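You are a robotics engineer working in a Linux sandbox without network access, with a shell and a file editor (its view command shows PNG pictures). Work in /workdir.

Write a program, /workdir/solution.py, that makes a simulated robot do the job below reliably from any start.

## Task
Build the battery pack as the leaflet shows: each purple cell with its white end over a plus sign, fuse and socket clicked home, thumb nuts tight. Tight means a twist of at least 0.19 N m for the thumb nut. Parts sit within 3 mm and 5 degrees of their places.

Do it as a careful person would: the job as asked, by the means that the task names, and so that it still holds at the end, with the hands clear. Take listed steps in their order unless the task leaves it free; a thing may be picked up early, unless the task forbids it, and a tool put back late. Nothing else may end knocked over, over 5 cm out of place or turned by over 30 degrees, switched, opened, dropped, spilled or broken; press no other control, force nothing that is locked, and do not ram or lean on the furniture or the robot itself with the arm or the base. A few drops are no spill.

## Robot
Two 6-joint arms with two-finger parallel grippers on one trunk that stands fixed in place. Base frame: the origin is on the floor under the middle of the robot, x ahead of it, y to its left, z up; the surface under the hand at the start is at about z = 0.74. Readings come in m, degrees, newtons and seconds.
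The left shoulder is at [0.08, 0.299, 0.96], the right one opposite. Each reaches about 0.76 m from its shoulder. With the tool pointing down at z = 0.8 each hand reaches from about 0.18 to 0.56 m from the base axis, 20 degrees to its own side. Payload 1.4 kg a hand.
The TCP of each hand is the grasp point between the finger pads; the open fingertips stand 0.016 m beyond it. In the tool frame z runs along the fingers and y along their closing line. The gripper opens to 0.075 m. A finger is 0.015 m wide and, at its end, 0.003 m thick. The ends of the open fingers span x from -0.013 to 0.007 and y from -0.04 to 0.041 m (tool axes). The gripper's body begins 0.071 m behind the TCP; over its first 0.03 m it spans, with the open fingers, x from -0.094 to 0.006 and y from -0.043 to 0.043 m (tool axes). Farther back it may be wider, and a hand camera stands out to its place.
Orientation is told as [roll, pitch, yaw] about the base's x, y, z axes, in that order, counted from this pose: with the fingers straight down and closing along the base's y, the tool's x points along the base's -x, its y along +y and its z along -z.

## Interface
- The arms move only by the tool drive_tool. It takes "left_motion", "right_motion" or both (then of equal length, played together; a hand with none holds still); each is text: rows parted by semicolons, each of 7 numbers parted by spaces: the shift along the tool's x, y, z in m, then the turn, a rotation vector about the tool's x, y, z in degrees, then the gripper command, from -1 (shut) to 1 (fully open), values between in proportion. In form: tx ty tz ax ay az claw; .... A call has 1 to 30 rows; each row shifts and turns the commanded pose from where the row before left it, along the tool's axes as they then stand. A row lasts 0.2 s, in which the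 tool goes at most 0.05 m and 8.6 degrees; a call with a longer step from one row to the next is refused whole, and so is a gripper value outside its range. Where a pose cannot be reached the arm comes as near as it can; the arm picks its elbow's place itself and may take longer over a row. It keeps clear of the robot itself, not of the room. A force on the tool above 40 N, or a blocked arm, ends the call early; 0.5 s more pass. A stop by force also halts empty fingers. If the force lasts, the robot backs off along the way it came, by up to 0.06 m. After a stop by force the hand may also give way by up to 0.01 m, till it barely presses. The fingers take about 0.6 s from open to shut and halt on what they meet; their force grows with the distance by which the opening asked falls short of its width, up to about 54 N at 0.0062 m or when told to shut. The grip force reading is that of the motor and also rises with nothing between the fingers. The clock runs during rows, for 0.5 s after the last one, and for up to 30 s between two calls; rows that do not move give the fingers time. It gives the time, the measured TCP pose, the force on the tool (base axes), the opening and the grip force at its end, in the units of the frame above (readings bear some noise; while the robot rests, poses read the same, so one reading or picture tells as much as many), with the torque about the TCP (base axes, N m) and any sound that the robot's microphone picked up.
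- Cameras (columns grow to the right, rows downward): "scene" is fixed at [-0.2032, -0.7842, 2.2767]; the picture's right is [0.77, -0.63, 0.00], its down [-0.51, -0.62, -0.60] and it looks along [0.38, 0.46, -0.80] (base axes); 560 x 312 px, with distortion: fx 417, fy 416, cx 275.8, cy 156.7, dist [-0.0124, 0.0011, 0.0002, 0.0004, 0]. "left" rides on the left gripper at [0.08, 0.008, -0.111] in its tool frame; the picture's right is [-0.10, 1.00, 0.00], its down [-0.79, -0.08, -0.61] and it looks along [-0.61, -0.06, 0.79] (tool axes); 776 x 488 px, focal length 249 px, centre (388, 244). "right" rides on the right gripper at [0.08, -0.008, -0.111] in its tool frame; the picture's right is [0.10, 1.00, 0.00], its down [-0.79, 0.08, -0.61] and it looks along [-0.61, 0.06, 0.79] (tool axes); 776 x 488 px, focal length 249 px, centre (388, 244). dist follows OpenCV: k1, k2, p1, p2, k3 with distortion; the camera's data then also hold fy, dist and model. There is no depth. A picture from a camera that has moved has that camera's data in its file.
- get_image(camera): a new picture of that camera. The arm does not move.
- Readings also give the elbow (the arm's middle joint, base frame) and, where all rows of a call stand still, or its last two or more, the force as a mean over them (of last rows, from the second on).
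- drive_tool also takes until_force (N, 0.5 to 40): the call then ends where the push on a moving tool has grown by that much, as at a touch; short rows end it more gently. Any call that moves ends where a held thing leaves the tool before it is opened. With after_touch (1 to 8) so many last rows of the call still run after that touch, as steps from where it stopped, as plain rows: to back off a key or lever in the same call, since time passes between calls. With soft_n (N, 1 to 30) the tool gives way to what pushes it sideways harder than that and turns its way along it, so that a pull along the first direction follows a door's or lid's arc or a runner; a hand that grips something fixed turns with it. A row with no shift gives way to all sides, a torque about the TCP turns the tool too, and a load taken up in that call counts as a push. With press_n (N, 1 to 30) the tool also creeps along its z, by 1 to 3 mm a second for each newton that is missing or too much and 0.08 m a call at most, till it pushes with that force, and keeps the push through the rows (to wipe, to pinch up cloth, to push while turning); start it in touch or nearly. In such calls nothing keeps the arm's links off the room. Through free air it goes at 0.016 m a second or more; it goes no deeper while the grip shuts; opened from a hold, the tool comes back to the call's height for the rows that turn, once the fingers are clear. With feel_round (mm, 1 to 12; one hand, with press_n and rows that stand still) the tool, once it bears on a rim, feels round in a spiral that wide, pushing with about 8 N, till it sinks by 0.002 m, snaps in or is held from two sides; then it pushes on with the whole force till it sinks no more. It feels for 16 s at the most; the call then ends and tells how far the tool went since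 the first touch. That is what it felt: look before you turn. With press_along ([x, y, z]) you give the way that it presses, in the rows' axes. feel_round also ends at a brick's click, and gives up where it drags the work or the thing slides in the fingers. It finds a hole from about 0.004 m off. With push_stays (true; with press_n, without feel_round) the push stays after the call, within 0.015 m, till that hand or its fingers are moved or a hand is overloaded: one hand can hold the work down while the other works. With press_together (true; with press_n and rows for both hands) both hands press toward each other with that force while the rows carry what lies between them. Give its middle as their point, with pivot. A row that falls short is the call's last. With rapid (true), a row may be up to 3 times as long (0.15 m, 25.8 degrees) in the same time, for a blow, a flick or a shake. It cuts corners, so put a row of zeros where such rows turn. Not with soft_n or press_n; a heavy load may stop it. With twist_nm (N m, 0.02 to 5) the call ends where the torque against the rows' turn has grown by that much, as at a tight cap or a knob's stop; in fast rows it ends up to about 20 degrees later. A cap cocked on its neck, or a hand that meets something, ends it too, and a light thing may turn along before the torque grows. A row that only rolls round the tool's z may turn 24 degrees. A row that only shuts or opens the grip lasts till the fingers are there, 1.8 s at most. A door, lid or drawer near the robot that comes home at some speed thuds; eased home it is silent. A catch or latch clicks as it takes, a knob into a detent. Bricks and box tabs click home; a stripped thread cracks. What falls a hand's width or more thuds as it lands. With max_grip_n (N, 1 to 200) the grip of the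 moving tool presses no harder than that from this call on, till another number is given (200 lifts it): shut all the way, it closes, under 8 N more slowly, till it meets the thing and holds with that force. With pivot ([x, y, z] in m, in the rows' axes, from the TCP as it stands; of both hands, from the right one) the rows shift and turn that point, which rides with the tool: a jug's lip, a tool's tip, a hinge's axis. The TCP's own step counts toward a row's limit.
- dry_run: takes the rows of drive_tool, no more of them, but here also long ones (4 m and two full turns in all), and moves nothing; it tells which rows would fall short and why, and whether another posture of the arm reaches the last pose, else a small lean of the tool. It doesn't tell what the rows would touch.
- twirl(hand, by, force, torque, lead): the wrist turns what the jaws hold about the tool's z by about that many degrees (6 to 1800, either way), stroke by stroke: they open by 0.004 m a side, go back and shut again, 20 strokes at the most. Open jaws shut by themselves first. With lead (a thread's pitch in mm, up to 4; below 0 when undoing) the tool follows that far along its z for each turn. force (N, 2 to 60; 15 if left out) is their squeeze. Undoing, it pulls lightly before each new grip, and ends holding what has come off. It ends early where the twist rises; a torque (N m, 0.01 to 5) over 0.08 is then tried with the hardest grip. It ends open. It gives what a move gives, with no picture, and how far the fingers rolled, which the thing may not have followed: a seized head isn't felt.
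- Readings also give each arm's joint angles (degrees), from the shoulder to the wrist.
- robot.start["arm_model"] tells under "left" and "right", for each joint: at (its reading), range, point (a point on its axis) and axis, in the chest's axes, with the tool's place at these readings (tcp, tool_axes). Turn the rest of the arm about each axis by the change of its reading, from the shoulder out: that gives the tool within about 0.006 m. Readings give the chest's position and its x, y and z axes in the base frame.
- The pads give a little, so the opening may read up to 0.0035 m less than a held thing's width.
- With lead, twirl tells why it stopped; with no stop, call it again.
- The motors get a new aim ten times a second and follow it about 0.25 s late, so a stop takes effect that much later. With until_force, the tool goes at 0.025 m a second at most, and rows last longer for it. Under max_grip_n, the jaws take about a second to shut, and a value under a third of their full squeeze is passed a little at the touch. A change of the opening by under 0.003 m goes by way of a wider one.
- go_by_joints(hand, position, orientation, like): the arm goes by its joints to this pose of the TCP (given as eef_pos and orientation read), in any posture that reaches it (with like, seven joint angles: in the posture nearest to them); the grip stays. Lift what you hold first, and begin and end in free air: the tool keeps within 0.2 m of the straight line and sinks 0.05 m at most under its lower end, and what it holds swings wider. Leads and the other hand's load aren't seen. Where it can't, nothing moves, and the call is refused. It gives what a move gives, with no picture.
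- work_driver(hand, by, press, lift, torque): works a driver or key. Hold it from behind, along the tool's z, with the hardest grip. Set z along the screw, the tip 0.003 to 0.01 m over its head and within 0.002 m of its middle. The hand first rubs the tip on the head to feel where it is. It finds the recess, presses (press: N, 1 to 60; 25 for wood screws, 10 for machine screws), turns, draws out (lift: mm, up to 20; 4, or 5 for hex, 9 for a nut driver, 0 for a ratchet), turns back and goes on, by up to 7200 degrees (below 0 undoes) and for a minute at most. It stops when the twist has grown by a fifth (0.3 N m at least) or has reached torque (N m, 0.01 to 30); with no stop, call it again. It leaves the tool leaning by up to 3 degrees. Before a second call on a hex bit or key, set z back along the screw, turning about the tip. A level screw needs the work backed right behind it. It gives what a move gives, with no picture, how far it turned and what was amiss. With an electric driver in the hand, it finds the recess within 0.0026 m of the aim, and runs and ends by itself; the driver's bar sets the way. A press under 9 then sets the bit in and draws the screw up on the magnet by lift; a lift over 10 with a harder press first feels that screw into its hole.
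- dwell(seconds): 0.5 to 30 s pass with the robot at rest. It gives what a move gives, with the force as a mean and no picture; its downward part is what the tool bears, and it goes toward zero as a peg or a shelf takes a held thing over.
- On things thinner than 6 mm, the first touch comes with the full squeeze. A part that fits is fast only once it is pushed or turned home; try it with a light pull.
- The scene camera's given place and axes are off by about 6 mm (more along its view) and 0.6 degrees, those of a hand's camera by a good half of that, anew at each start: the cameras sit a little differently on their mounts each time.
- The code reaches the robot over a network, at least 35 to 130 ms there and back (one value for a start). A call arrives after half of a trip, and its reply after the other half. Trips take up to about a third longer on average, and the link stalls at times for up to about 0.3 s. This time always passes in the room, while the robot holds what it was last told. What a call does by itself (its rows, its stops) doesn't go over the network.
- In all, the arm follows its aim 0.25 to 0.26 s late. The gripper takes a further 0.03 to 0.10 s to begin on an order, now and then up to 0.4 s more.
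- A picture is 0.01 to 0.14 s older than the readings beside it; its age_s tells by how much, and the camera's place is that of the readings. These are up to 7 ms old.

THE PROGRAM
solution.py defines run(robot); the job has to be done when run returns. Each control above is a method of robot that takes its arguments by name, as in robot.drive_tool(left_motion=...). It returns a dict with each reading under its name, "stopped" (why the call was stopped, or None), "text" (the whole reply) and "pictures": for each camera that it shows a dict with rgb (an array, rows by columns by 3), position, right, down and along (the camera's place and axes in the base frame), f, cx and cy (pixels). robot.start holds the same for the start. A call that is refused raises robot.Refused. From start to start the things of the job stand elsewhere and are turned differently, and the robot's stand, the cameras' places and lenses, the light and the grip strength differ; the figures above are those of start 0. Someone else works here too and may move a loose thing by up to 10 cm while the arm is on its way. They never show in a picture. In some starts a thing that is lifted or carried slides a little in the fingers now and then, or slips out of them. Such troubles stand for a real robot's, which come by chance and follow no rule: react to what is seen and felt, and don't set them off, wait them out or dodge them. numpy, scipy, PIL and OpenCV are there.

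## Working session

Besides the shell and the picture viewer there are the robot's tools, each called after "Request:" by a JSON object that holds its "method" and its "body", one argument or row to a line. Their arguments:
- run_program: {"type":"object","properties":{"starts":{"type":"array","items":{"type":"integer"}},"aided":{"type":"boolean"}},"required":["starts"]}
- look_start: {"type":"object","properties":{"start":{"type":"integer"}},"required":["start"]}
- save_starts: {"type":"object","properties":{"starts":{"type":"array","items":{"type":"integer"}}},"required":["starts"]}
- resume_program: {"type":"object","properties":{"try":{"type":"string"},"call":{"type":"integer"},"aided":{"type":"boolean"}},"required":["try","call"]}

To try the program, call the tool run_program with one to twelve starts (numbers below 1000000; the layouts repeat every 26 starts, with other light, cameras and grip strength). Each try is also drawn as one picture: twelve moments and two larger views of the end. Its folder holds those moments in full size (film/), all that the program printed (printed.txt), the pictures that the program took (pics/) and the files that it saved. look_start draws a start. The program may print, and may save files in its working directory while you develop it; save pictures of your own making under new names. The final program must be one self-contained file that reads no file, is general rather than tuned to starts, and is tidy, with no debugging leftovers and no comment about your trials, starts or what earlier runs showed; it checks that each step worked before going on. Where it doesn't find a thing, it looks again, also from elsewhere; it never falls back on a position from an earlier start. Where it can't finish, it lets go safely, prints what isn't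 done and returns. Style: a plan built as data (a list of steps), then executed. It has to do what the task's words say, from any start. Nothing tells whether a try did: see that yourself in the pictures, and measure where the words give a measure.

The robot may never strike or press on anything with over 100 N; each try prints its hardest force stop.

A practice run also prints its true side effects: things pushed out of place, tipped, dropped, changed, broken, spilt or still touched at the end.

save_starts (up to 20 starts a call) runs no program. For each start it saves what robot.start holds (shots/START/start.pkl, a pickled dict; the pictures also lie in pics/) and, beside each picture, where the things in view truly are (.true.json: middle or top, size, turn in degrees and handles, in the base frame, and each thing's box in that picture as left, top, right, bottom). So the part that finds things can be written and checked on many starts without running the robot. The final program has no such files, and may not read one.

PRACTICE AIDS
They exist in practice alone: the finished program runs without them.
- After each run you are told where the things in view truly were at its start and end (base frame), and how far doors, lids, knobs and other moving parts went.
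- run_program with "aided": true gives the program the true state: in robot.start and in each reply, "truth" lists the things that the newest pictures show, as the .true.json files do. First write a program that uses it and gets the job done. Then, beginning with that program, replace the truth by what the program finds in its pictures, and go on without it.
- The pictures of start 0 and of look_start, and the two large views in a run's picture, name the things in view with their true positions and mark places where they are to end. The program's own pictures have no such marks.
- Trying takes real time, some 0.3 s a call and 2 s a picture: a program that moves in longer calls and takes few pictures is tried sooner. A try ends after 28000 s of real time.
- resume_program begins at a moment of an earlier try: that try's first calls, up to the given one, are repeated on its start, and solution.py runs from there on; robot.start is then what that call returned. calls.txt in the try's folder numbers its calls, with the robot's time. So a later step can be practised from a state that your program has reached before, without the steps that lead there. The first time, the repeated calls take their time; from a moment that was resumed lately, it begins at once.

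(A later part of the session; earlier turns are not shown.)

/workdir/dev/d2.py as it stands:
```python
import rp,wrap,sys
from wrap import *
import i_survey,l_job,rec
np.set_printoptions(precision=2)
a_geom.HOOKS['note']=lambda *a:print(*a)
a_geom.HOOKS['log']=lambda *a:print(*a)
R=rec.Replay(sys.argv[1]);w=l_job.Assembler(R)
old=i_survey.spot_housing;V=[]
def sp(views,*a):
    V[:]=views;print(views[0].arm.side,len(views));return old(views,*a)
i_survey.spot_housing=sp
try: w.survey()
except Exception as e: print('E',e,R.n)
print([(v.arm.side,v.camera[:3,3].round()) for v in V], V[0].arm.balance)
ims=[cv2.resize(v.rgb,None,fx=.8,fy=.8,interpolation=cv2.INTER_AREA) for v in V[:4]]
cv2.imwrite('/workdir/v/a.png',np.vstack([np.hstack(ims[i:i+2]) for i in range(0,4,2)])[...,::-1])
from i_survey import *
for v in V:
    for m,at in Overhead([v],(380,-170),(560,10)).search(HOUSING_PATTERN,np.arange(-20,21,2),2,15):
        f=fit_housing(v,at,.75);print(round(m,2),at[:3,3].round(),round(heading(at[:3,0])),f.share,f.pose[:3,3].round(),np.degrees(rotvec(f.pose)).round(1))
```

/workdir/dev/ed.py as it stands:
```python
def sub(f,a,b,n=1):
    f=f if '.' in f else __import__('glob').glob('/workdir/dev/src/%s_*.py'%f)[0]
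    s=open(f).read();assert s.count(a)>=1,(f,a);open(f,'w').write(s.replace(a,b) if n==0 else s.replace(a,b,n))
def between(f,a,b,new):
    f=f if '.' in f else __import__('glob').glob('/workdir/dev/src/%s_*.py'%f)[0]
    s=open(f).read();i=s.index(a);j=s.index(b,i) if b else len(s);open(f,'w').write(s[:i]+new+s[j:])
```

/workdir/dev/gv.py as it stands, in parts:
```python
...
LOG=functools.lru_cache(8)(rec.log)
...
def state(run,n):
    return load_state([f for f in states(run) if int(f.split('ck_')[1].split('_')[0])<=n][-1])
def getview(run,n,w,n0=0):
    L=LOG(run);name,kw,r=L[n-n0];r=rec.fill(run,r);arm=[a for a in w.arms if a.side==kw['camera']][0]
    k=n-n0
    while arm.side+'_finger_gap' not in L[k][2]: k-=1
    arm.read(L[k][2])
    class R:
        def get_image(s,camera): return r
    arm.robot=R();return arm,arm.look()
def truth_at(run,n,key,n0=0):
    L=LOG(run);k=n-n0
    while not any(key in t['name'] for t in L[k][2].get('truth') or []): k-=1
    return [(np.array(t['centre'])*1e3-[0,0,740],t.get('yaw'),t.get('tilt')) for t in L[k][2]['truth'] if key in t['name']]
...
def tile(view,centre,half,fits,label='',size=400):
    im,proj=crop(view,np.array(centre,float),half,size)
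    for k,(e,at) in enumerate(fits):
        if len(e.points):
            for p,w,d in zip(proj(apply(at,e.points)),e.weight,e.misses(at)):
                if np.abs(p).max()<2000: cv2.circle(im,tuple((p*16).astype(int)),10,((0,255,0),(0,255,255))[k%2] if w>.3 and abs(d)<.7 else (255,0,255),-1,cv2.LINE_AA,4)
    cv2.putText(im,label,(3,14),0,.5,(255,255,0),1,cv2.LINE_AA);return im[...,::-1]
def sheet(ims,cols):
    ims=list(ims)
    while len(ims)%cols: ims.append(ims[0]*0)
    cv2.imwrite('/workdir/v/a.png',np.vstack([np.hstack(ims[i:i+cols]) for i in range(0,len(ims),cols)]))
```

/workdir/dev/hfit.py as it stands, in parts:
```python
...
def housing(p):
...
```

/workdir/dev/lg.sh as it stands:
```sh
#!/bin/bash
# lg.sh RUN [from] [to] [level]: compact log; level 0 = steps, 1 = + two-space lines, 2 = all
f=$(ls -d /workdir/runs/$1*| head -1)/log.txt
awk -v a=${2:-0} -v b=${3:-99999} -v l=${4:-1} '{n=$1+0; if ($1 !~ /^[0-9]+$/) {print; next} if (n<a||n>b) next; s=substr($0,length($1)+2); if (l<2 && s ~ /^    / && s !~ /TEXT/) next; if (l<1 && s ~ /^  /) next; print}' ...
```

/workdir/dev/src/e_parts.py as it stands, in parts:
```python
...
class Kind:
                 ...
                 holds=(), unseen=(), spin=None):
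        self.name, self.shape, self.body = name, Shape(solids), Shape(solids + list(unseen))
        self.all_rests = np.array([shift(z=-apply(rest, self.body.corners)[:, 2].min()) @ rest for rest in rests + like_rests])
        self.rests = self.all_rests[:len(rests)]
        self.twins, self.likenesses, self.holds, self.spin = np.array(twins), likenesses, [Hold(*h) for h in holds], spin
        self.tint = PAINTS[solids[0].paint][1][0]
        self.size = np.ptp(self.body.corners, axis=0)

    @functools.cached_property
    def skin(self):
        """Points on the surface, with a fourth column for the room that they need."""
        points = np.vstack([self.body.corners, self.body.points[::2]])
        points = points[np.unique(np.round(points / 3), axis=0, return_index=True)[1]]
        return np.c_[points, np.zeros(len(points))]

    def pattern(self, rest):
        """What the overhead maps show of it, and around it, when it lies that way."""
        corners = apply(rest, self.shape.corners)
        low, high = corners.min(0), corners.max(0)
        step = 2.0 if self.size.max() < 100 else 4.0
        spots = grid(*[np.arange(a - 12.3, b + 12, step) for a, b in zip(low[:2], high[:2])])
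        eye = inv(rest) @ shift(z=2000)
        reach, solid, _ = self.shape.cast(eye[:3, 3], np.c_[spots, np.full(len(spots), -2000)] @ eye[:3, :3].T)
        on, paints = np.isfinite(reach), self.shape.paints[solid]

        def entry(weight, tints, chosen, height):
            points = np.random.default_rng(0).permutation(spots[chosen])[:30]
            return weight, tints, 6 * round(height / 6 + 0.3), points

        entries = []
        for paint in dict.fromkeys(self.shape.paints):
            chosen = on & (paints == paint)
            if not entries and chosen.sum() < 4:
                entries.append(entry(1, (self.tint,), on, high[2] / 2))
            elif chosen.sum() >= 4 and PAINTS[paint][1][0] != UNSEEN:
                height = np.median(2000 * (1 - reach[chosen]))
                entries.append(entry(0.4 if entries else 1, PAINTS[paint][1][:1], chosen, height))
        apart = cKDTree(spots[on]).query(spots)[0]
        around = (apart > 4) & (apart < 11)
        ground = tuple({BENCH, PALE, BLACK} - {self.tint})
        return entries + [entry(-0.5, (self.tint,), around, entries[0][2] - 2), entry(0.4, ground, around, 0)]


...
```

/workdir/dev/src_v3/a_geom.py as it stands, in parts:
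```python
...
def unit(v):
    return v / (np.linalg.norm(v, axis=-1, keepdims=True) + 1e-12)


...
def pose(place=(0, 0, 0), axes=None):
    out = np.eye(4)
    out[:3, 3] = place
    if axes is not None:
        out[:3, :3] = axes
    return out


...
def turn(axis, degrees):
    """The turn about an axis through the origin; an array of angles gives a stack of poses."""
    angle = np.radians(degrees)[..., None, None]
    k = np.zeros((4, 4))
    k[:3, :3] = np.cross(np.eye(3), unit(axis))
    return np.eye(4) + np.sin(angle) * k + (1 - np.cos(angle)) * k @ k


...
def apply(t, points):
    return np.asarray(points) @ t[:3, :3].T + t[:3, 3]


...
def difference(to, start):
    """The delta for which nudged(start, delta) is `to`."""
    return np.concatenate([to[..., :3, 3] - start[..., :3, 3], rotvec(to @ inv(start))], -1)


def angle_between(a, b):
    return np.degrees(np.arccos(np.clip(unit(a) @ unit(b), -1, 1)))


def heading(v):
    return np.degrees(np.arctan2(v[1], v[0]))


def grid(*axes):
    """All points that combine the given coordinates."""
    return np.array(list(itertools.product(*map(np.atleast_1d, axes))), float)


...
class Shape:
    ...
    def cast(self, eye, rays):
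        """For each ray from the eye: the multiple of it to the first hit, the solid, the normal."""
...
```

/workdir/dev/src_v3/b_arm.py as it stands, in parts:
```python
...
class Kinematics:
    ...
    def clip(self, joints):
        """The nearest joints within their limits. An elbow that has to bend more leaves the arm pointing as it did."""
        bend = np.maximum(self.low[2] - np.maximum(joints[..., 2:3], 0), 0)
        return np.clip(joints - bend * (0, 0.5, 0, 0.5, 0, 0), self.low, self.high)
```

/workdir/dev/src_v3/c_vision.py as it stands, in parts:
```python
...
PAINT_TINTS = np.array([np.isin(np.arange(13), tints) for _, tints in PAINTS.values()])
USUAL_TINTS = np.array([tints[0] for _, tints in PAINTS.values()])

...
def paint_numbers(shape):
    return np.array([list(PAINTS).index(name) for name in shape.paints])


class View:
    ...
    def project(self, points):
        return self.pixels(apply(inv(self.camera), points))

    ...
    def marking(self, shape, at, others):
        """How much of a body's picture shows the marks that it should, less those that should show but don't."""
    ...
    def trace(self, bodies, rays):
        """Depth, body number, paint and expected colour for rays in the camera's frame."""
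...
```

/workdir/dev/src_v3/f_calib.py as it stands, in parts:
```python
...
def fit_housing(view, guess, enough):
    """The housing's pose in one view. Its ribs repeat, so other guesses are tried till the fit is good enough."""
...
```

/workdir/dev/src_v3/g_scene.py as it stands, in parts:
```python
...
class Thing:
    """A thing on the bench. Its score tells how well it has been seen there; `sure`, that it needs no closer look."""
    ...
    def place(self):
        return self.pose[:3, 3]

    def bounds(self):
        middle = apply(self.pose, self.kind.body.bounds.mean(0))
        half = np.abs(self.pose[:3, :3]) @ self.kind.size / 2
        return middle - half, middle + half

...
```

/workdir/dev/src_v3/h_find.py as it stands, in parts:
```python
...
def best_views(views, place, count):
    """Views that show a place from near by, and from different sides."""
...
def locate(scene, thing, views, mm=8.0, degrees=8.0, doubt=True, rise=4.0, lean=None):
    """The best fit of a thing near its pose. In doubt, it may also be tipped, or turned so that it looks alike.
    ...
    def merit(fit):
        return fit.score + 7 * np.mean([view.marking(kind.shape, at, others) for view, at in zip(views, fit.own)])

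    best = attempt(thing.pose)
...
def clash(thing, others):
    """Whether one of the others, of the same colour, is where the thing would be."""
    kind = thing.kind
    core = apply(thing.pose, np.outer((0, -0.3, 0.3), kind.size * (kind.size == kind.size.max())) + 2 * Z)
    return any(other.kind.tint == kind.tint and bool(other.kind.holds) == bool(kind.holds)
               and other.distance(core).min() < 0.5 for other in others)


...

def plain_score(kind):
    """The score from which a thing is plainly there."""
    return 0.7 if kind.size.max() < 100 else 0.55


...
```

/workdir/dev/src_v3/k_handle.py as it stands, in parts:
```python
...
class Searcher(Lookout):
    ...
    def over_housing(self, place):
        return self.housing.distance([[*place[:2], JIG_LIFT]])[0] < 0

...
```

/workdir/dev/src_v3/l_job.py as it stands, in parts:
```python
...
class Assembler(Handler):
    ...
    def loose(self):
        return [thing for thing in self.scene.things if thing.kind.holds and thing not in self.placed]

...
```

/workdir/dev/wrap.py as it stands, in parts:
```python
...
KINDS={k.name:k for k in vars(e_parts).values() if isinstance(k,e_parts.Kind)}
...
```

```bash
cd /workdir/dev; cp -r src src_v4; sed -n 1,86p src/a_geom.py; sed -n 186,219p src/a_geom.py; cat ed.py; W=130 ./lg.sh 033_start18 608 720 1 | head -30
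```

```text
import collections
import contextlib
import copy
import functools
import itertools

import cv2
import numpy as np
from scipy.linalg import block_diag
from scipy.spatial import ConvexHull, cKDTree
from scipy.spatial.transform import Rotation

# ---------------------------------------------------------------- poses
# Lengths are in mm. A pose is a 4 x 4 matrix. Heights count from the bench top.

HOOKS = {}  # dev
log, note, show, checkpoint = [lambda *a, k=k: HOOKS[k](*a) if k in HOOKS else None for k in ("log", "note", "show", "checkpoint")]  # dev
BENCH_Z = 740.0
X, Y, Z = np.eye(3)


def unit(v):
    return v / (np.linalg.norm(v, axis=-1, keepdims=True) + 1e-12)


def rotation(vector):
    """The matrix of a rotation vector in radians."""
    return cv2.Rodrigues(np.array(vector, float))[0]


def rotvec(matrix):
    return Rotation.from_matrix(matrix[..., :3, :3]).as_rotvec()


def pose(place=(0, 0, 0), axes=None):
    out = np.eye(4)
    out[:3, 3] = place
    if axes is not None:
        out[:3, :3] = axes
    return out


def shift(x=0.0, y=0.0, z=0.0):
    return pose((x, y, z))


def turn(axis, degrees):
    """The turn about an axis through the origin; an array of angles gives a stack of poses."""
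    angle = np.radians(degrees)[..., None, None]
    k = np.zeros((4, 4))
    k[:3, :3] = np.cross(np.eye(3), unit(axis))
    return np.eye(4) + np.sin(angle) * k + (1 - np.cos(angle)) * k @ k


def inv(t):
    return np.linalg.inv(t)


def apply(t, points):
    return np.asarray(points) @ t[:3, :3].T + t[:3, 3]


def nudged(t, delta):
    """The pose shifted by delta[:3] and turned about its own origin by delta[3:] (outer axes)."""
    return pose(t[:3, 3] + delta[:3], rotation(delta[3:]) @ t[:3, :3])


def difference(to, start):
    """The delta for which nudged(start, delta) is `to`."""
    return np.concatenate([to[..., :3, 3] - start[..., :3, 3], rotvec(to @ inv(start))], -1)


def angle_between(a, b):
    return np.degrees(np.arccos(np.clip(unit(a) @ unit(b), -1, 1)))


def heading(v):
    return np.degrees(np.arctan2(v[1], v[0]))


def grid(*axes):
    """All points that combine the given coordinates."""
    return np.array(list(itertools.product(*map(np.atleast_1d, axes))), float)


# ---------------------------------------------------------------- solids and shapes
        side = np.cross(axis, out) * np.sqrt(1 - lean ** 2)
        contours = [middle + radius * (lean * out + s * side) for s in (1, -1)]
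        return np.vstack([self.points] + contours), np.vstack([self.tangents, axis, axis])

    def may_meet(self, eye, rays):
        """Which rays from the eye pass through the shape's bounding box."""
        cross = (self.bounds - eye)[:, None] / np.where(rays == 0, 1e-9, rays)
        return np.maximum(cross.min(0).max(1), 0) <= cross.max(0).min(1) + 1e-6

    def cast(self, eye, rays):
        """For each ray from the eye: the multiple of it to the first hit, the solid, the normal."""
        rays = rays.astype(np.float32)
        each = np.arange(len(rays))
        reach, solid, normal = np.full(len(rays), np.inf), np.zeros(len(rays), int), np.zeros_like(rays)
        for index, planes in self.groups:
            room = (planes[..., 3] - planes[..., :3] @ eye.astype(np.float32))[..., None]
            rate = (planes[..., :3].reshape(-1, 3) @ rays.T).reshape(*planes.shape[:2], -1)
            rate[rate == 0] = 1e-9
            cross = room / rate
            entries = np.where(rate < 0, cross, np.float32(0))
            enter = entries.max(0)
            leave = np.where(rate > 0, cross, np.float32(np.inf)).min(0)
            enter[(enter > leave) | (enter <= 0)] = np.inf
            first = enter.argmin(0)
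            hit = each[enter[first, each] < reach]
            reach[hit], solid[hit] = enter[first[hit], hit], index[first[hit]]
            normal[hit] = planes[entries[:, first[hit], hit].argmax(0), first[hit], :3]
        return reach, solid, normal

    def distance(self, points):
        """A lower bound of each point's distance from the shape; below zero inside it."""
        points = np.c_[points, -np.ones(len(points))].astype(np.float32)
        return np.min([(planes.reshape(-1, 4) @ points.T).reshape(*planes.shape[:2], -1).max(0).min(0)
                       for _, planes in self.groups], axis=0)
def sub(f,a,b,n=1):
    f=f if '.' in f else __import__('glob').glob('/workdir/dev/src/%s_*.py'%f)[0]
    s=open(f).read();assert s.count(a)>=1,(f,a);open(f,'w').write(s.replace(a,b) if n==0 else s.replace(a,b,n))
def between(f,a,b,new):
    f=f if '.' in f else __import__('glob').glob('/workdir/dev/src/%s_*.py'%f)[0]
    s=open(f).read();i=s.index(a);j=s.index(b,i) if b else len(s);open(f,'w').write(s[:i]+new+s[j:])
608 stop r27r: the held thing left the tool
608 TROUBLE the right arm was stopped on its way: stop r27r: the held thing left the tool
621 match lid 0.00 -> [0.22, 0.08, 0.11, 0.1, 0.13, 0.15, 0.06] [-13.2 -211.9 0.2 1.4 0.6 83.1]
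670 match lid 0.22 -> [0.17, 0.17, 0.17, 0.22, 0.24, 0.09, 0.06] [-58.8 -272.2 1.6 0 2.7 178.7]
670 TROUBLE the lid is not to be found
717 match lid 0.00 -> [0.17, 0.19, 0.16, 0.23, 0.08, 0.13, 0.13] [-86.9 -272.8 -28.5 3.1 -0.9 -178.2]
717 TROUBLE the lid is not to be found
 File "/workdir/dev/main.py", line 46, in run
 w.park();print('done')
 ~~~~~~^^
 File "/workdir/dev/src/i_survey.py", line 51, in park
 self.go(arm, arm.joints_for(tool_pose((230, 470 * arm.sign, 230), 40 * arm.sign)))
 ~~~~~~~^^^^^^^^^^^^^^^^^^^^^^^^^^^^^^^^^^^^^^^^^^^^^^^^^^^^^^^^^^^^^^^^^^^^^^^^^^^
 File "/workdir/dev/src/i_survey.py", line 46, in go
 raise Trouble("the %s arm was stopped on its way: %s" % (arm.side, arm.stopped))
d_hand.Trouble: the right arm was stopped on its way: row 1 steps farther than a row can; nothing moved
```

```bash
cd /workdir/dev; cat > e.py <<'E'
from ed import *
sub('c','''USUAL_TINTS = ''','''LIKELY_TINTS = np.array([np.isin(np.arange(13), tints[:2]) for _, tints in PAINTS.values()])
LIKELY_TINTS[0, [BENCH, PALE]] = True
USUAL_TINTS = ''')
sub('e','''    def pattern(self, rest):''','''    @functools.cached_property
    def patches(self):
        """Patches of the surface, all of one size, on which the paint tells something: middles, normals and paints."""
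        patches, step = [], np.sqrt(np.prod(self.size) * (1 / self.size).sum()) / 30
        middles = grid(*[np.arange(a + step / 3, b, step) for a, b in self.shape.bounds.T])
        for way in (X, Y, Z, -X, -Y, -Z):
            eye = -3000 * way
            rays = np.unique(middles * (way == 0), axis=0) - eye
            reach, solid, normal = self.shape.cast(eye, rays)
            paints = paint_numbers(self.shape)[solid]
            patches.append(np.c_[eye + np.minimum(reach, 2)[:, None] * rays, normal, paints][(reach < 2) & (USUAL_TINTS[paints] != UNSEEN)])
        patches = np.random.default_rng(0).permutation(np.vstack(patches))[:130].astype(np.float32)
        return patches[:, :3], patches[:, 3:6], patches[:, 6].astype(int)

    def pattern(self, rest):''')
sub('h','''def plain_score(kind):''','''class Leftovers:
    """What a view shows beyond the known things: for each paint, how much each spot of the picture speaks for it."""

    STEP = 3

    def __init__(self, view, things):
        tints = view.tints[1::self.STEP, 1::self.STEP]
        pixels = self.STEP * np.indices(tints.shape)[::-1].reshape(2, -1).T + 1
        depth, _, paint, _ = view.trace([(thing.kind.shape, thing.pose) for thing in things], view.rays(pixels))
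        expected = cv2.dilate(LIKELY_TINTS[paint].reshape(*tints.shape, -1).astype(np.uint8), np.ones((3, 3), np.uint8))
        known = np.take_along_axis(expected, tints[..., None], 2)[..., 0]
        votes = np.where(LIKELY_TINTS[:, tints], 1 - 0.85 * known, np.where(PAINT_TINTS[:, tints], -0.3, -1)) * (tints != UNSEEN)
        self.view, self.votes = view, np.pad(votes.astype(np.float32), ((0, 0), (1, 1), (1, 1)))
        self.depth = np.pad(depth.reshape(tints.shape), 1)

    def vote(self, local, paints):
        """The votes for points of these paints, given in the camera's frame. Hidden ones get none."""
        cells = (self.view.pixels(local) + 0.5) / self.STEP + 1
        column, row = np.moveaxis(cells.clip(0, np.array(self.depth.shape[::-1]) - 1).astype(int), -1, 0)
        return self.votes[paints, row, column] * (local[..., 2] < self.depth[row, column] + 6)

    def rate(self, kind, poses):
        """How much of what is left over a thing would account for, in each of the poses."""
        middles, normals, paints = kind.patches
        seen = (inv(self.view.camera) @ poses).astype(np.float32)
        eyes = -(seen[:, None, :3, 3] @ seen[:, :3, :3])
        facing = np.maximum((unit(eyes - middles) * normals).sum(2), 0)
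        return (facing * self.vote(middles @ seen[:, :3, :3].transpose(0, 2, 1) + seen[:, None, :3, 3], paints)).mean(1)


def hunt(scene, views, kind, low, high):
    """Things of a kind in an area, however they lie, that would account for what the views show beyond the known things."""
    def rated(poses):
        sunk = np.maximum(-2 - (poses[:, 2, :3] @ grid(*kind.shape.bounds.T).T).min(1) - poses[:, 2, 3], 0)
        return sum(sight.rate(kind, poses) for sight in sights) - sunk / 100

    def jolted(poses, mm, degrees):
        poses, spread = poses.copy(), np.radians(degrees) * np.minimum(1, 50 / (kind.size.sum() - kind.size))
        poses[:, :3, :3] = poses[:, :3, :3] @ Rotation.from_rotvec(random.normal(0, spread, (len(poses), 3))).as_matrix()
        poses[:, :3, 3] += random.normal(0, mm, (len(poses), 3))
        return poses

    random, sights = np.random.default_rng(0), [Leftovers(view, scene.things) for view in views]
    spots = np.mgrid[low[0]:high[0]:5, low[1]:high[1]:5, 3:70:5].reshape(3, -1).T.astype(np.float32)
    votes = sum(sight.vote(apply(inv(sight.view.camera), spots), paint_numbers(kind.shape)[0]) for sight in sights)
    poses = turn(Z, random.uniform(0, 360, 5000)) @ random.choice(kind.all_rests, 5000)
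    poses[:, :3, 3] = random.choice(spots[np.argsort(-votes)[:400]], len(poses))
    poses = jolted(poses, 3, 20)
    poses = poses[np.argsort(-rated(poses))[:40]]
    for size in np.geomspace(1, 0.08, 20):
        tries = np.r_[poses, jolted(np.tile(poses, (30, 1, 1)), 8 * size, 25 * size)]
        scores = rated(tries).reshape(31, -1)
        poses = tries.reshape(31, -1, 4, 4)[scores.argmax(0), np.arange(len(poses))]
        poses = poses[np.argsort(-scores.max(0))[:max(int(0.9 * len(poses)), 12)]]
    note("   hunt", np.sort(scores.max(0))[::-1][:5].round(2).tolist())  # dev
    while len(poses):
        yield Thing(kind, poses[0])
        apart = np.abs(difference(poses[:, None] @ kind.twins, poses[0]) if False else 0)
        ends = (poses[:, None] @ kind.twins)[..., :3, :] @ np.c_[grid(*kind.shape.bounds.T), np.ones(8)].T
        poses = poses[np.abs(ends - ends[0, 0]).max((2, 3)).min(1) > 10]


def plain_score(kind):''')
sub('h','''        apart = np.abs(difference(poses[:, None] @ kind.twins, poses[0]) if False else 0)
''','')
E
python e.py; cat > hu.py <<'E'
"""python hu.py RUN from to kind: hunts in the pictures of these calls"""
from gv import *
def views_between(run,a,b,w):
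    L=LOG(run);V=[]
    for n in range(a,b+1):
        if L[n][0]=='get_image':
            arm,v=getview(run,n,w);V.append(v)
    return V
def test(run,a,b,name,at=None,reach=220,key=None,drop=None):
    w=state(run,a);kind=KINDS[name];V=views_between(run,a,b,w)
    T=truth_at(run,b,key or name.split()[-1]);t=min(T,key=lambda t:np.linalg.norm(t[0][:2]-at[:2])) if at else T[0]
    sc=w.scene;loose=[x for x in sc.things if x.kind is kind and x not in w.placed]
    sc.things.remove(min(loose,key=lambda x:np.linalg.norm(x.place[:2]-drop)) if drop else loose[0])
    for v in V:
        if w.over_housing(t[0]) or np.linalg.norm(t[0][:2]-w.housing.place[:2])<200:
            f=fit_housing(v,w.housing.pose)
            if f.share>.4: v.camera=w.housing.pose@inv(f.pose)@v.camera
    print(run,name,'truth',t,len(V),'views');t0=time.process_time();ims=[]
    for k,th in enumerate(itertools.islice(hunt(sc,V,kind,t[0]-reach+20,t[0]+reach+20),3)):
        t1=time.process_time()-t0;p=th.pose;best=best_views(V,th.place,5);fit=locate(sc,th,best)
        print('  ',p[:3,3].round(),'tilt',round(angle_between(p[:3,2],Z)),'->',fit.pose[:3,3].round(),'tilt',round(angle_between(fit.pose[:3,2],Z)),'yaw',round(heading(fit.pose[:3,0])),'score %.2f share %.2f agree %.2f'%(fit.score,fit.share,fit.agreement),'t %.1f'%t1)
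        if k==0: ims+=[tile(v,fit.pose[:3,3],25+.5*kind.size.max(),[(e,o)],'%s %.2f'%(name,fit.score),300) for v,e,o in list(zip(best,fit.edges,fit.own))[:3]]
    return ims
if __name__=='__main__':
    a_geom.HOOKS['note']=lambda *a:print(*a) if 'hunt' in a[0] else 0
    sheet(test('033_start18',610,621,'lid'),3)
E
python hu.py; grep -n "match\|TROUBLE" /workdir/runs/033_start17/log.txt | sed -n 1,200p | awk -F: '{print $2}' | awk '$1>430' | cut -c1-110 | head -40; for r in 031_start12 033_start13; do grep "match" /workdir/runs/$r/log.txt | head -4 | cut -c1-120; done
```

```text
439 TROUBLE the left arm was stopped on its way
452   match cell 0.00 -> [0.73] [-44.4  81.1   0.1   0.    0.    7. ]
458   match cell 0.73 -> [0.64, 0.64, 0.64, 0.64, 0.19, 0.05, 0.05] [ 0.   0.9 -1.3  0.  -0.  -0.1]
488   match cell 0.70 -> [0.79] [-0.6  1.5  2.8  0.  -0.   0.1]
532   match cell 0.68 -> [0.7] [ 0.7  0.6  1.9  0.  -0.   0.5]
560   match bar 0.58 -> [0.7] [ 4.  -5.9  0.9 -0.1  0.8  0.1]
627 TROUBLE the bar does not go in
642 TROUBLE the bar is not in the fingers
655   match bar 0.00 -> [0.58] [ -2.7   1.5  -2.4   0.    0.  -82.1]
661   match bar 0.58 -> [0.51, 0.54, 0.5, 0.53, 0.44, 0.43, 0.52] [ 17.8  -1.8   1.   -0.1  -1.6 178.9]
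694   match bar 0.59 -> [0.56] [ 0.8  1.5 -1.4 -1.2 -1.6  0.5]
712   match bar 0.64 -> [0.62] [ 1.9  3.7 -1.4 -0.2 -0.3  0.1]
732   match bar 0.59 -> [0.6] [ 1.8 -3.7  0.6 -0.1 -0.  -0.3]
732 TROUBLE the bar does not sit in its place
765   match bar 0.60 -> [0.62] [ 1.7 -1.9 -1.5 -1.7  0.5  0.3]
765 TROUBLE the bar does not sit in its place
791   match bar 0.61 -> [0.56] [ 1.2  3.  -1.8 -1.7 -1.8  0.3]
811   match bar 0.62 -> [0.59] [ 3.2 -8.  -1.2 -0.3 -0.4  0.1]
811 TROUBLE the bar does not sit in its place
819   match fuse 0.67 -> [0.6, 0.62, 0.07, 0.57, 0.19, 0.13, 0.61] [ 0.5  0.7 -0.5 -0.8  0.1 -0.3]
851   match socket 0.85 -> [0.68, 0.68, 0.32, 0.68, 0.23, 0.09, 0.67] [  0.1  -0.1  -0.1 144.6 105.7   0. ]
958 TROUBLE the socket does not go in
974   match socket 0.00 -> [0.12, 0.15, 0.28] [  -4.9  -12.7   -5.9  -11.9 -178.7   -0. ]
1023   match socket 0.28 -> [0.13, 0.49, 0.12] [ -5.3 -12.9  -6.9  16.7 127.3 121.2]
1030   match socket 0.49 -> [0.41, 0.44, 0.13, 0.78] [ 3.8 -0.7 -0.5 15.3 82.5 -1.4]
1075   match board 0.68 -> [0.0] [ 0.  0.  0.  0. -0.  0.]
1085   match board 0.00 -> [] [ 0.  0.  0.  0. -0.  0.]
1132   match board 0.00 -> [0.05, 0.19] [ 246.3 -332.2   -9.5   11.4    9.2 -156. ]
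1132 TROUBLE the board is not to be found
1179   match board 0.00 -> [0.06, 0.19] [  89.2 -626.7  -18.7   -5.8    5.3 -100.4]
1179 TROUBLE the board is not to be found
1228   match board 0.00 -> [0.12, 0.26] [  96.9 -639.7  -18.    -3.7    8.2   88.8]
1228 TROUBLE the board is not to be found
1275   match board 0.00 -> [0.09, 0.19] [  92.3 -621.3  -20.9   -5.     7.   -89.3]
1275 TROUBLE the board is not to be found
1322   match board 0.00 -> [0.12, 0.18] [  92.2 -619.8  -21.9   -4.6    7.2  -87.5]
1322 TROUBLE the board is not to be found
1328   match lid 0.69 -> [0.53, 0.45, 0.4, 0.31, 0.2, 0.21, 0.06] [-1.2 -1.5  1.5  0.2  0.4 -0.6]
1370   match lid 0.58 -> [0.58] [-0.1  0.7 -0.6 -0.6  1.2  0.1]
1370 TROUBLE the lid does not sit in its place
98   match blue plate 0.65 -> [0.52, 0.55, 0.49, 0.3, 0.35, 0.29, 0.3] [-0.6  0.2 -0.2 -0.3 -0.8 -0.1]
121   match blue plate 0.00 -> [0.6] [-22.   97.2   5.9   1.7  10.1 -16.3]
128   match blue plate 0.60 -> [0.64] [ 0.7  0.1  0.6 -0.2  0.8 -0.4]
150   match blue plate 0.00 -> [0.67] [ -6.8  -0.8   5.3   1.2   9.9 -16.3]
93   match blue plate 0.59 -> [0.71] [ 0.3  0.6 -0.2 -0.3  0.8 -0. ]
130   match blue plate 0.45 -> [0.46, 0.46, 0.46, 0.2, 0.19, 0.3, 0.09] [ 2.6  0.9 -1.2  0.5  1.3  0.4]
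137   match red plate 0.68 -> [0.88] [ 0.5 -0.6  0.8  0.1 -0.1  0. ]
161   match red plate 0.00 -> [0.66] [24.7 22.5 32.1  8.1 -1.  -1.5]Traceback (most recent call last):
  File "/workdir/dev/hu.py", line 26, in <module>
    sheet(test('033_start18',610,621,'lid'),3)
          ~~~~^^^^^^^^^^^^^^^^^^^^^^^^^^^^^
  File "/workdir/dev/hu.py", line 16, in test
    f=fit_housing(v,w.housing.pose)
TypeError: fit_housing() missing 1 required positional argument: 'enough'
```

```bash
cd /workdir/dev; sed -i 's/fit_housing(v,w.housing.pose)/Fit([v],HOUSING,w.housing.pose,moved_to(stiffness(3,.6),v.camera[:3,3],w.housing.place),[],(7,4,2.5,1.5))/' hu.py; cat > hu1.py <<'E'
from hu import *
a_geom.HOOKS['note']=lambda *a:print(*a) if 'hunt' in a[0] else 0
ims=test('033_start18',610,621,'lid')+test('031_start12',110,121,'blue plate',at=(500,50))+test('033_start13',149,161,'red plate',at=(400,-130))
ims+=test('033_start17',644,655,'bar')+test('033_start17',441,452,'cell',at=(470,200),drop=(348,356))+test('033_start17',960,974,'board')
sheet(ims,6)
E
python hu1.py
```

```text
033_start18 lid truth (array([487., -76.,  49.]), 140.0, 15) 5 views
   hunt [0.72, 0.7, 0.7, 0.7, 0.7]
   [485. -84.  50.] tilt 15 -> [485. -84.  49.] tilt 15 yaw 51 score 0.71 share 0.70 agree 0.72 t 3.1
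   [482. -87.  48.] tilt 28 -> [479. -88.  53.] tilt 25 yaw 49 score 0.32 share 0.19 agree 0.58 t 3.2
   [489. -86.  54.] tilt 21 -> [485. -84.  49.] tilt 18 yaw 52 score 0.51 share 0.46 agree 0.61 t 3.4
031_start12 blue plate truth (array([487., 153.,  21.]), -104.0, 12) 5 views
   hunt [0.22, 0.21, 0.21, 0.2, 0.19]
   [285. 162.  60.] tilt 26 -> [283. 167.  59.] tilt 17 yaw -79 score 0.02 share 0.11 agree 0.09 t 2.8
   [275. 175.  55.] tilt 23 -> [276. 173.  55.] tilt 19 yaw -67 score 0.02 share 0.10 agree 0.09 t 2.9
   [280. 166.  58.] tilt 23 -> [281. 165.  58.] tilt 19 yaw -61 score 0.02 share 0.11 agree 0.09 t 3.0
033_start13 red plate truth (array([ 411., -129.,   48.]), -90.0, 8) 5 views
   hunt [0.37, 0.37, 0.36, 0.35, 0.33]
   [ 410. -137.   48.] tilt 7 -> [ 408. -138.   48.] tilt 8 yaw -2 score 0.67 share 0.70 agree 0.64 t 2.9
   [ 413. -137.   46.] tilt 20 -> [ 409. -138.   48.] tilt 8 yaw -2 score 0.68 share 0.69 agree 0.66 t 3.1
   [ 408. -170.   43.] tilt 11 -> [ 408. -167.   44.] tilt 9 yaw -2 score 0.33 share 0.32 agree 0.34 t 3.4
033_start17 bar truth (array([415., 213.,   7.]), -174.0, 0) 5 views
   hunt [1.34, 1.28, 1.26, 1.26, 1.26]
   [405. 336.   2.] tilt 17 -> [398. 336.  -1.] tilt 10 yaw -141 score 0.16 share 0.21 agree 0.66 t 2.8
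   [392. 323.   7.] tilt 5 -> [389. 320.  -0.] tilt 3 yaw -58 score 0.15 share 0.19 agree 0.65 t 2.9
   [422. 316.   9.] tilt 20 -> [423. 311.   9.] tilt 17 yaw -159 score 0.35 share 0.19 agree 0.64 t 3.0
033_start17 cell truth (array([474., 203.,   9.]), -84.0, 31) 5 views
   hunt [0.6, 0.59, 0.59, 0.58, 0.58]
   [474. 213.   8.] tilt 91 -> [474. 213.   9.] tilt 0 yaw 7 score 0.72 share 0.72 agree 0.71 t 2.8
   [460. 214.   8.] tilt 92 -> [474. 214.   7.] tilt 0 yaw 6 score 0.64 share 0.74 agree 0.68 t 2.9
   [475. 214.   8.] tilt 27 -> [474. 214.   8.] tilt 0 yaw 7 score 0.72 share 0.73 agree 0.71 t 3.1
033_start17 board truth (array([530., -80.,  30.]), 2.0, 20) 5 views
   hunt [0.14, 0.14, 0.14, 0.14, 0.14]
   [775. 108.  16.] tilt 19 -> [787. 104.  25.] tilt 21 yaw 164 score 0.09 share 0.16 agree 0.11 t 2.8
   [799. 125.  23.] tilt 18 -> [799. 120.  27.] tilt 37 yaw -179 score 0.04 share 0.29 agree 0.00 t 2.9
   [791. 119.  25.] tilt 18 -> [797. 122.  33.] tilt 15 yaw 178 score 0.01 share 0.24 agree 0.01 t 3.0
```

View /workdir/v/a.png

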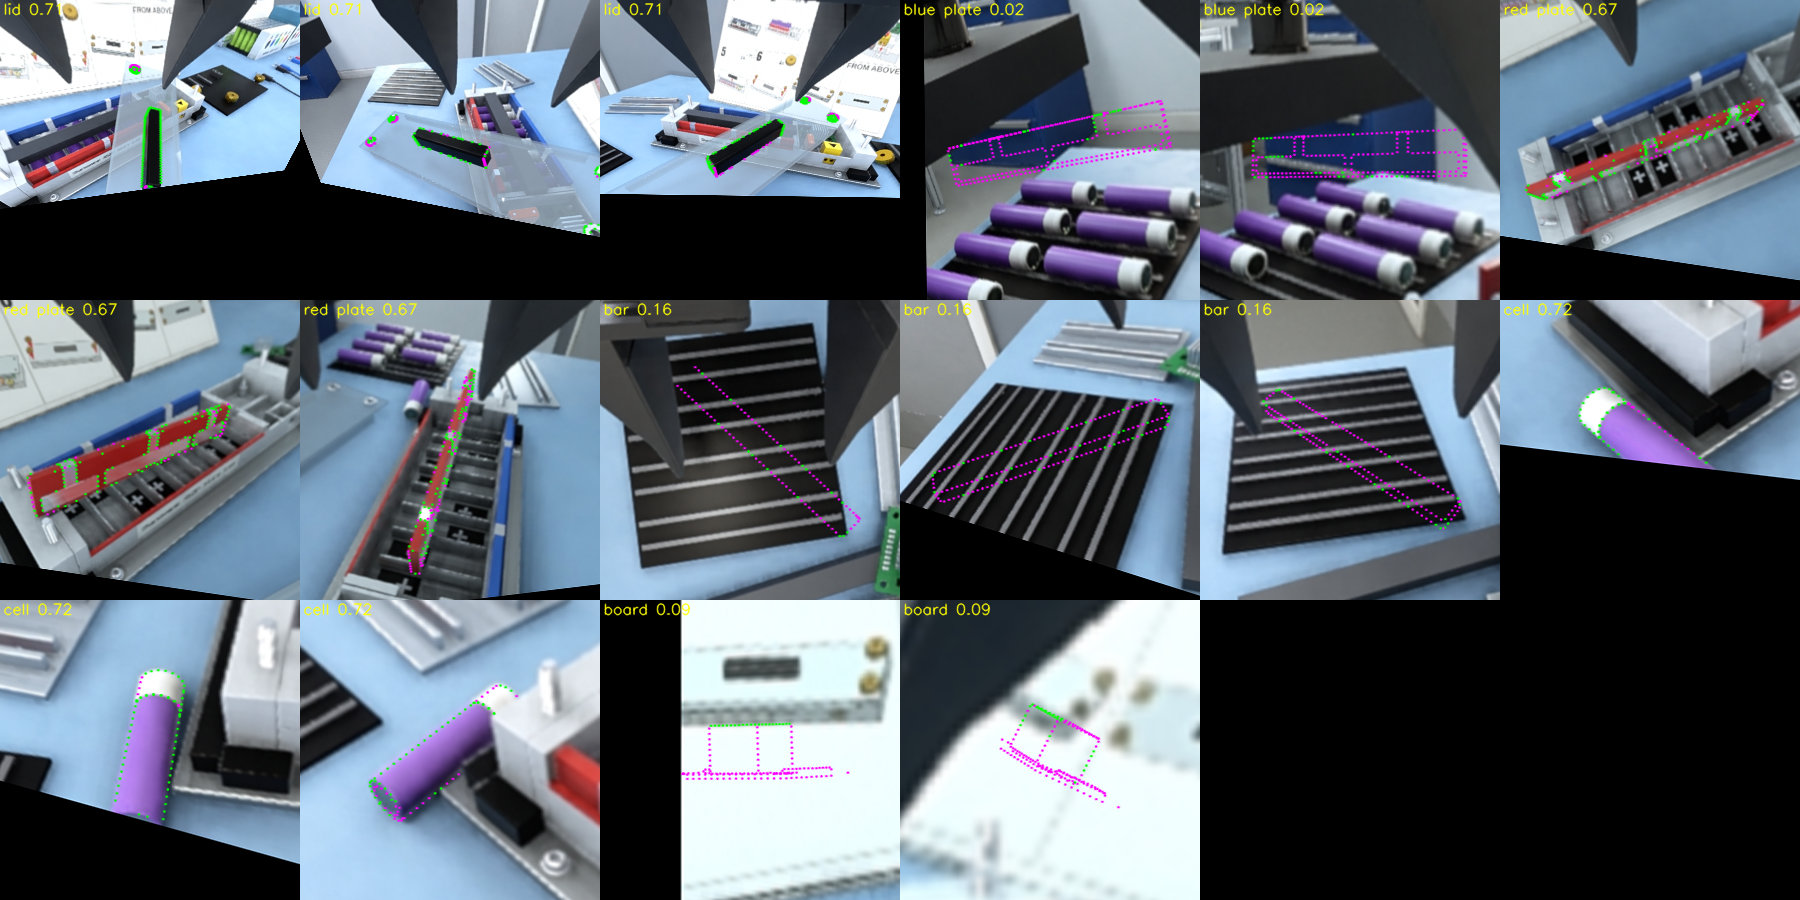

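```bash
cd /workdir/dev; cat > e.py <<'E'
from ed import *
between('h','class Leftovers:','def plain_score(kind):','''class Leftovers:
    """What a view shows beyond the known things: for each paint, how much each spot of the picture speaks for it.

    Wide fields of one tint say little, as they are larger than any part."""

    STEP = 3

    def __init__(self, view, things):
        tints = view.tints[1::self.STEP, 1::self.STEP]
        pixels = self.STEP * np.indices(tints.shape)[::-1].reshape(2, -1).T + 1
        depth, _, paint, _ = view.trace([(thing.kind.shape, thing.pose) for thing in things], view.rays(pixels))
        expected = cv2.dilate(LIKELY_TINTS[paint].reshape(*tints.shape, -1).astype(np.uint8), np.ones((3, 3), np.uint8))
        new = np.where(np.take_along_axis(expected, tints[..., None], 2)[..., 0], 0.15, 1.0) * LIKELY_TINTS[:, tints]
        new *= 1 - np.array([cv2.blur(layer, (27, 27)) for layer in new]) ** 2
        votes = np.where(LIKELY_TINTS[:, tints], new, np.where(PAINT_TINTS[:, tints], -0.3, -1)) * (tints != UNSEEN)
        self.view, self.votes = view, np.pad(votes.astype(np.float32), ((0, 0), (1, 1), (1, 1)))
        self.depth = np.pad(depth.reshape(tints.shape), 1)

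    def vote(self, local, paints):
        """The votes for points of these paints, given in the camera's frame. Hidden ones get none."""
        cells = (self.view.pixels(local) + 0.5) / self.STEP + 1
        column, row = np.moveaxis(cells.clip(0, np.array(self.depth.shape[::-1]) - 1).astype(int), -1, 0)
        return self.votes[paints, row, column] * (local[..., 2] < self.depth[row, column] + 6)

    def rate(self, kind, poses):
        """How much of what is left over a thing would account for, in each of the poses."""
        middles, normals, paints = kind.patches
        seen = (inv(self.view.camera) @ poses).astype(np.float32)
        eyes = -(seen[:, None, :3, 3] @ seen[:, :3, :3])
        weights = np.maximum((unit(eyes - middles) * normals).sum(2), 0) * np.where(USUAL_TINTS[paints] == GREY, 0.3, 1)
        return (weights * self.vote(middles @ seen[:, :3, :3].transpose(0, 2, 1) + seen[:, None, :3, 3], paints)).mean(1)


def best_apart(scores, places, count, each):
    """The numbers of the best scores, with at most `each` from one square of the bench."""
    order, taken = [], collections.Counter()
    for i in np.argsort(-scores):
        square = tuple(places[i, :2] // 50)
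        taken[square] += 1
        order += [i] * (taken[square] <= each)
        if len(order) == count:
            break
    return order


def hunt(scene, views, kind, low, high):
    """Things of a kind in an area, however they lie, that would account for what the views show beyond the known things.

    Poses drawn at random where the thing's colour is left over are bettered by ever smaller jolts."""
    def rated(poses):
        sunk = np.maximum(-2 - (poses[:, 2, :3] @ corners[:3]).min(1) - poses[:, 2, 3], 0)
        return sum(sight.rate(kind, poses) for sight in sights) - sunk / 100

    def jolted(poses, mm, degrees):
        poses, angles = poses.copy(), np.radians(degrees) * np.minimum(1, 60 / (kind.size.sum() - kind.size))
        poses[:, :3, :3] = poses[:, :3, :3] @ Rotation.from_rotvec(random.normal(0, angles, (len(poses), 3))).as_matrix()
        poses[:, :3, 3] += random.normal(0, mm, (len(poses), 3))
        return poses

    random, sights = np.random.default_rng(0), [Leftovers(view, scene.things) for view in views]
    corners = np.c_[grid(*kind.shape.bounds.T), np.ones(8)].T
    spots = np.mgrid[low[0]:high[0]:5, low[1]:high[1]:5, 3:70:5].reshape(3, -1).T.astype(np.float32)
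    votes = sum(sight.vote(apply(inv(sight.view.camera), spots), paint_numbers(kind.shape)[0]) for sight in sights)
    poses = turn(Z, random.uniform(0, 360, 6000)) @ random.choice(kind.all_rests, 6000)
    poses[:, :3, 3] = spots[random.choice(best_apart(votes, spots, 300, 25), len(poses))]
    poses = jolted(poses, 3, 20)
    poses = poses[best_apart(rated(poses), poses[:, :3, 3], 48, 12)]
    for size in np.geomspace(1, 0.08, 20):
        tries = np.r_[poses, jolted(np.tile(poses, (30, 1, 1)), 8 * size, 25 * size)]
        scores = rated(tries).reshape(31, -1)
        poses = tries.reshape(31, -1, 4, 4)[scores.argmax(0), np.arange(len(poses))]
        poses = poses[best_apart(scores.max(0), poses[:, :3, 3], max(int(0.93 * len(poses)), 16), 8)]
    note("   hunt", np.sort(scores.max(0))[::-1][:5].round(2).tolist())  # dev
    while len(poses):
        yield Thing(kind, poses[0])
        ends = poses[:, None] @ kind.twins @ corners
        poses = poses[np.abs(ends - poses[0] @ corners).max((2, 3)).min(1) > 10 + 10 * (kind.spin is not None)]


''')
E
python e.py; python hu1.py; python - <<'E'
from gv import *
w=state('033_start17',650)
print([(t.kind.name,t.place.round().tolist(),round(t.score,2)) for t in w.scene.things if not t.kind.holds])
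print([(t['name'],np.round(np.array(t['centre'])*1e3)) for t in LOG('033_start17')[655][2]['truth'] if 'tray' in t['name'] or 'mat' in t['name']])
E
```

```text
033_start18 lid truth (array([487., -76.,  49.]), 140.0, 15) 5 views
   hunt [0.63, 0.63, 0.61, 0.59, 0.59]
   [483. -89.  49.] tilt 29 -> [483. -89.  49.] tilt 29 yaw 44 score 0.24 share 0.30 agree 0.55 t 3.3
   [488. -87.  52.] tilt 16 -> [485. -84.  49.] tilt 15 yaw 51 score 0.70 share 0.68 agree 0.72 t 3.5
   [484. -88.  48.] tilt 25 -> [483. -89.  48.] tilt 28 yaw 44 score 0.24 share 0.32 agree 0.59 t 3.6
031_start12 blue plate truth (array([487., 153.,  21.]), -104.0, 12) 5 views
   hunt [0.25, 0.25, 0.23, 0.23, 0.21]
   [241. 230.  48.] tilt 24 -> [248. 221.  52.] tilt 21 yaw -60 score 0.02 share 0.12 agree 0.12 t 3.4
   [250. 233.  47.] tilt 6 -> [247. 232.  51.] tilt 5 yaw -28 score 0.04 share 0.09 agree 0.20 t 3.5
   [259. 219.  50.] tilt 4 -> [260. 215.  51.] tilt 3 yaw -22 score 0.03 share 0.07 agree 0.17 t 3.5
033_start13 red plate truth (array([ 411., -129.,   48.]), -90.0, 8) 5 views
   hunt [0.37, 0.35, 0.33, 0.3, 0.29]
   [ 409. -139.   47.] tilt 9 -> [ 408. -138.   48.] tilt 8 yaw 178 score 0.67 share 0.70 agree 0.64 t 3.4
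   [ 409. -168.   42.] tilt 13 -> [ 408. -166.   43.] tilt 9 yaw -2 score 0.33 share 0.31 agree 0.34 t 3.7
   [ 413. -101.   50.] tilt 16 -> [ 410. -104.   51.] tilt 8 yaw 178 score 0.24 share 0.21 agree 0.27 t 3.9
033_start17 bar truth (array([415., 213.,   7.]), -174.0, 0) 5 views
   hunt [0.75, 0.73, 0.73, 0.71, 0.7]
   [445. 317.   5.] tilt 3 -> [442. 314.   9.] tilt 6 yaw -179 score 0.42 share 0.27 agree 0.64 t 3.0
   [387. 220.   8.] tilt 20 -> [392. 220.   6.] tilt 1 yaw 97 score 0.60 share 0.73 agree 0.50 t 3.2
   [430. 224.   5.] tilt 8 -> [426. 226.   4.] tilt 0 yaw -83 score 0.57 share 0.66 agree 0.51 t 3.3
033_start17 cell truth (array([474., 203.,   9.]), -84.0, 31) 5 views
   hunt [0.45, 0.43, 0.43, 0.42, 0.41]
   [461. 213.   8.] tilt 85 -> [474. 214.   7.] tilt 0 yaw 7 score 0.70 share 0.75 agree 0.66 t 3.4
   [539.   9.  20.] tilt 25 -> [547.   8.  17.] tilt 12 yaw 26 score 0.11 share 0.12 agree 0.34 t 3.5
   [511. 141.  23.] tilt 51 -> [507. 140.  22.] tilt 9 yaw 103 score 0.26 share 0.41 agree 0.51 t 3.7
033_start17 board truth (array([530., -80.,  30.]), 2.0, 20) 5 views
   hunt [0.02, 0.02, 0.02, 0.02, 0.02]
   [525. -55.  15.] tilt 17 -> [533. -46.  24.] tilt 44 yaw 17 score 0.15 share 0.31 agree 0.11 t 3.2
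   [533. 160.  39.] tilt 21 -> [527. 162.  38.] tilt 13 yaw -104 score 0.46 share 0.81 agree 0.91 t 3.8
   [533. 158.  34.] tilt 29 -> [538. 156.  38.] tilt 12 yaw 71 score 0.44 share 0.74 agree 0.71 t 4.2
[('housing', [521.0, 27.0, 2.0], 0.0), ('mat', [538.0, -268.0, 1.0], 0.68), ('tray', [533.0, -255.0, -3.0], 0.41), ('rack', [524.0, 336.0, 20.0], 0.0), ('rack', [568.0, 333.0, 21.0], 0.0)]
[]
```

```bash
cd /workdir/dev; cat > hu2.py <<'E'
from hu import *
ims=[]
for run,a,b,name,p in (('031_start12',110,121,'blue plate',(487,153,21)),('033_start17',960,974,'board',(530,-80,30))):
    w=state(run,a);V=views_between(run,a,b,w);kind=KINDS[name];w.scene.things=[t for t in w.scene.things if t.kind is not kind]
    for v in V[:4]:
        s=Leftovers(v,w.scene.things);c=v.project(np.array(p,float)).astype(int);im=v.rgb[...,::-1].copy()
        vo=cv2.resize(s.votes[paint_numbers(kind.shape)[0]][1:-1,1:-1],None,fx=3,fy=3,interpolation=0)[:488,:776];vo=cv2.resize(vo,(776,488),interpolation=0)
        g=np.repeat(((vo+1)*127).astype(np.uint8)[...,None],3,2);h=90 if b<200 else 45
        ims+=[cv2.resize(cv2.getRectSubPix(x,(2*h,2*h),tuple(map(float,c))),(220,220)) for x in (im,g)]
sheet(ims,8)
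E
python hu2.py; python d2.py 033_start17 2>&1 | grep -i "tray\|mat " | head -20
```

```text
    alike mat [[0.62, 0.51], [0.69, 0.57]]
   mat 0.5410715090383026 0.8735408560311284 0.6874940502865267 514 [ 538. -268.    1.]
    alike tray [[0.54, -0.15], [0.41, 0.25]]
   tray 0.305465196040577 0.5375 0.40520062052248895 800 [382. 337.  -1.]
    alike tray [[0.35, 0.09], [0.44, 0.1]]
   tray 0.2600725749752419 0.7351077313054499 0.43724290796400184 789 [ 529. -282.    2.]
    alike tray [[0.37, 0.07], [0.42, 0.23]]
   tray 0.26212752343582196 0.69125 0.42402148229205255 800 [ 532. -255.   -2.]
    alike tray [[0.18, -0.28], [0.42, 0.02]]
   tray 0.25586024312643035 0.7 0.4232046433919425 800 [ 533. -290.   -2.]
    alike tray [[0.41, 0.12], [0.43, 0.2]]
   tray 0.2613772850076573 0.7125 0.4315452647961229 800 [ 530. -253.   -0.]
    alike tray [[0.43, 0.1], [0.33, -0.04]]
   tray 0.2519832864569003 0.7181467181467182 0.4253950754261823 777 [ 531. -284.    0.]
    alike tray [[0.18, -0.13], [0.22, -0.14]]
   tray 0.06969577994038939 0.49375 0.1845721861884268 800 [ 528. -226.   -3.]
```

View /workdir/v/a.png

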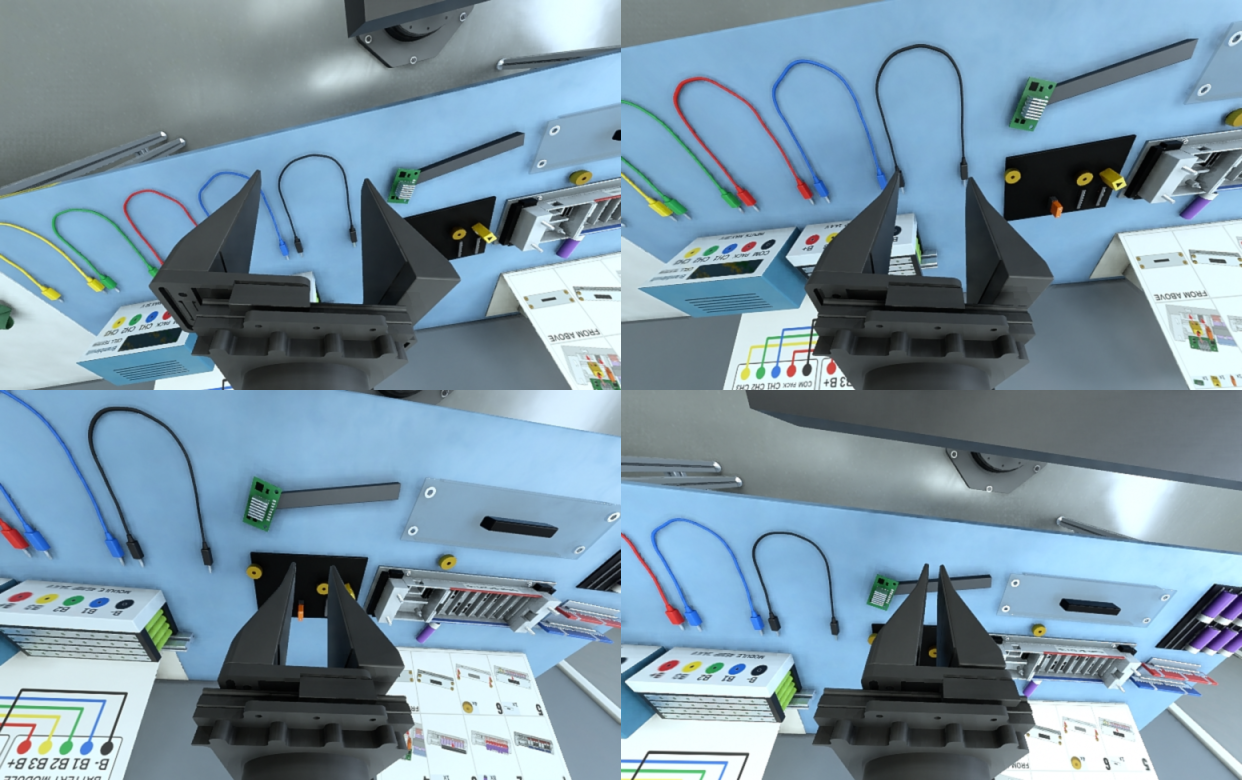

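```bash
cd /workdir/dev; cat > e.py <<'E'
from ed import *
sub('h','''(kind.size == kind.size.max())) + 2 * Z)
''','''(kind.size == kind.size.max())) + 2 * Z)
    core[:, 2] = np.maximum(core[:, 2], 3)
''')
sub('h','''        return fit.score + 7 * np.mean([view.marking(kind.shape, at, others) for view, at in zip(views, fit.own)])
''','''        marks = [view.marking(kind.shape, at, others) for view, at in zip(views, fit.own)] if kind.holds else 0
        return fit.score + 7 * np.mean(marks)
''')
E
python e.py; python hu2.py
```

```text
(no output)
```

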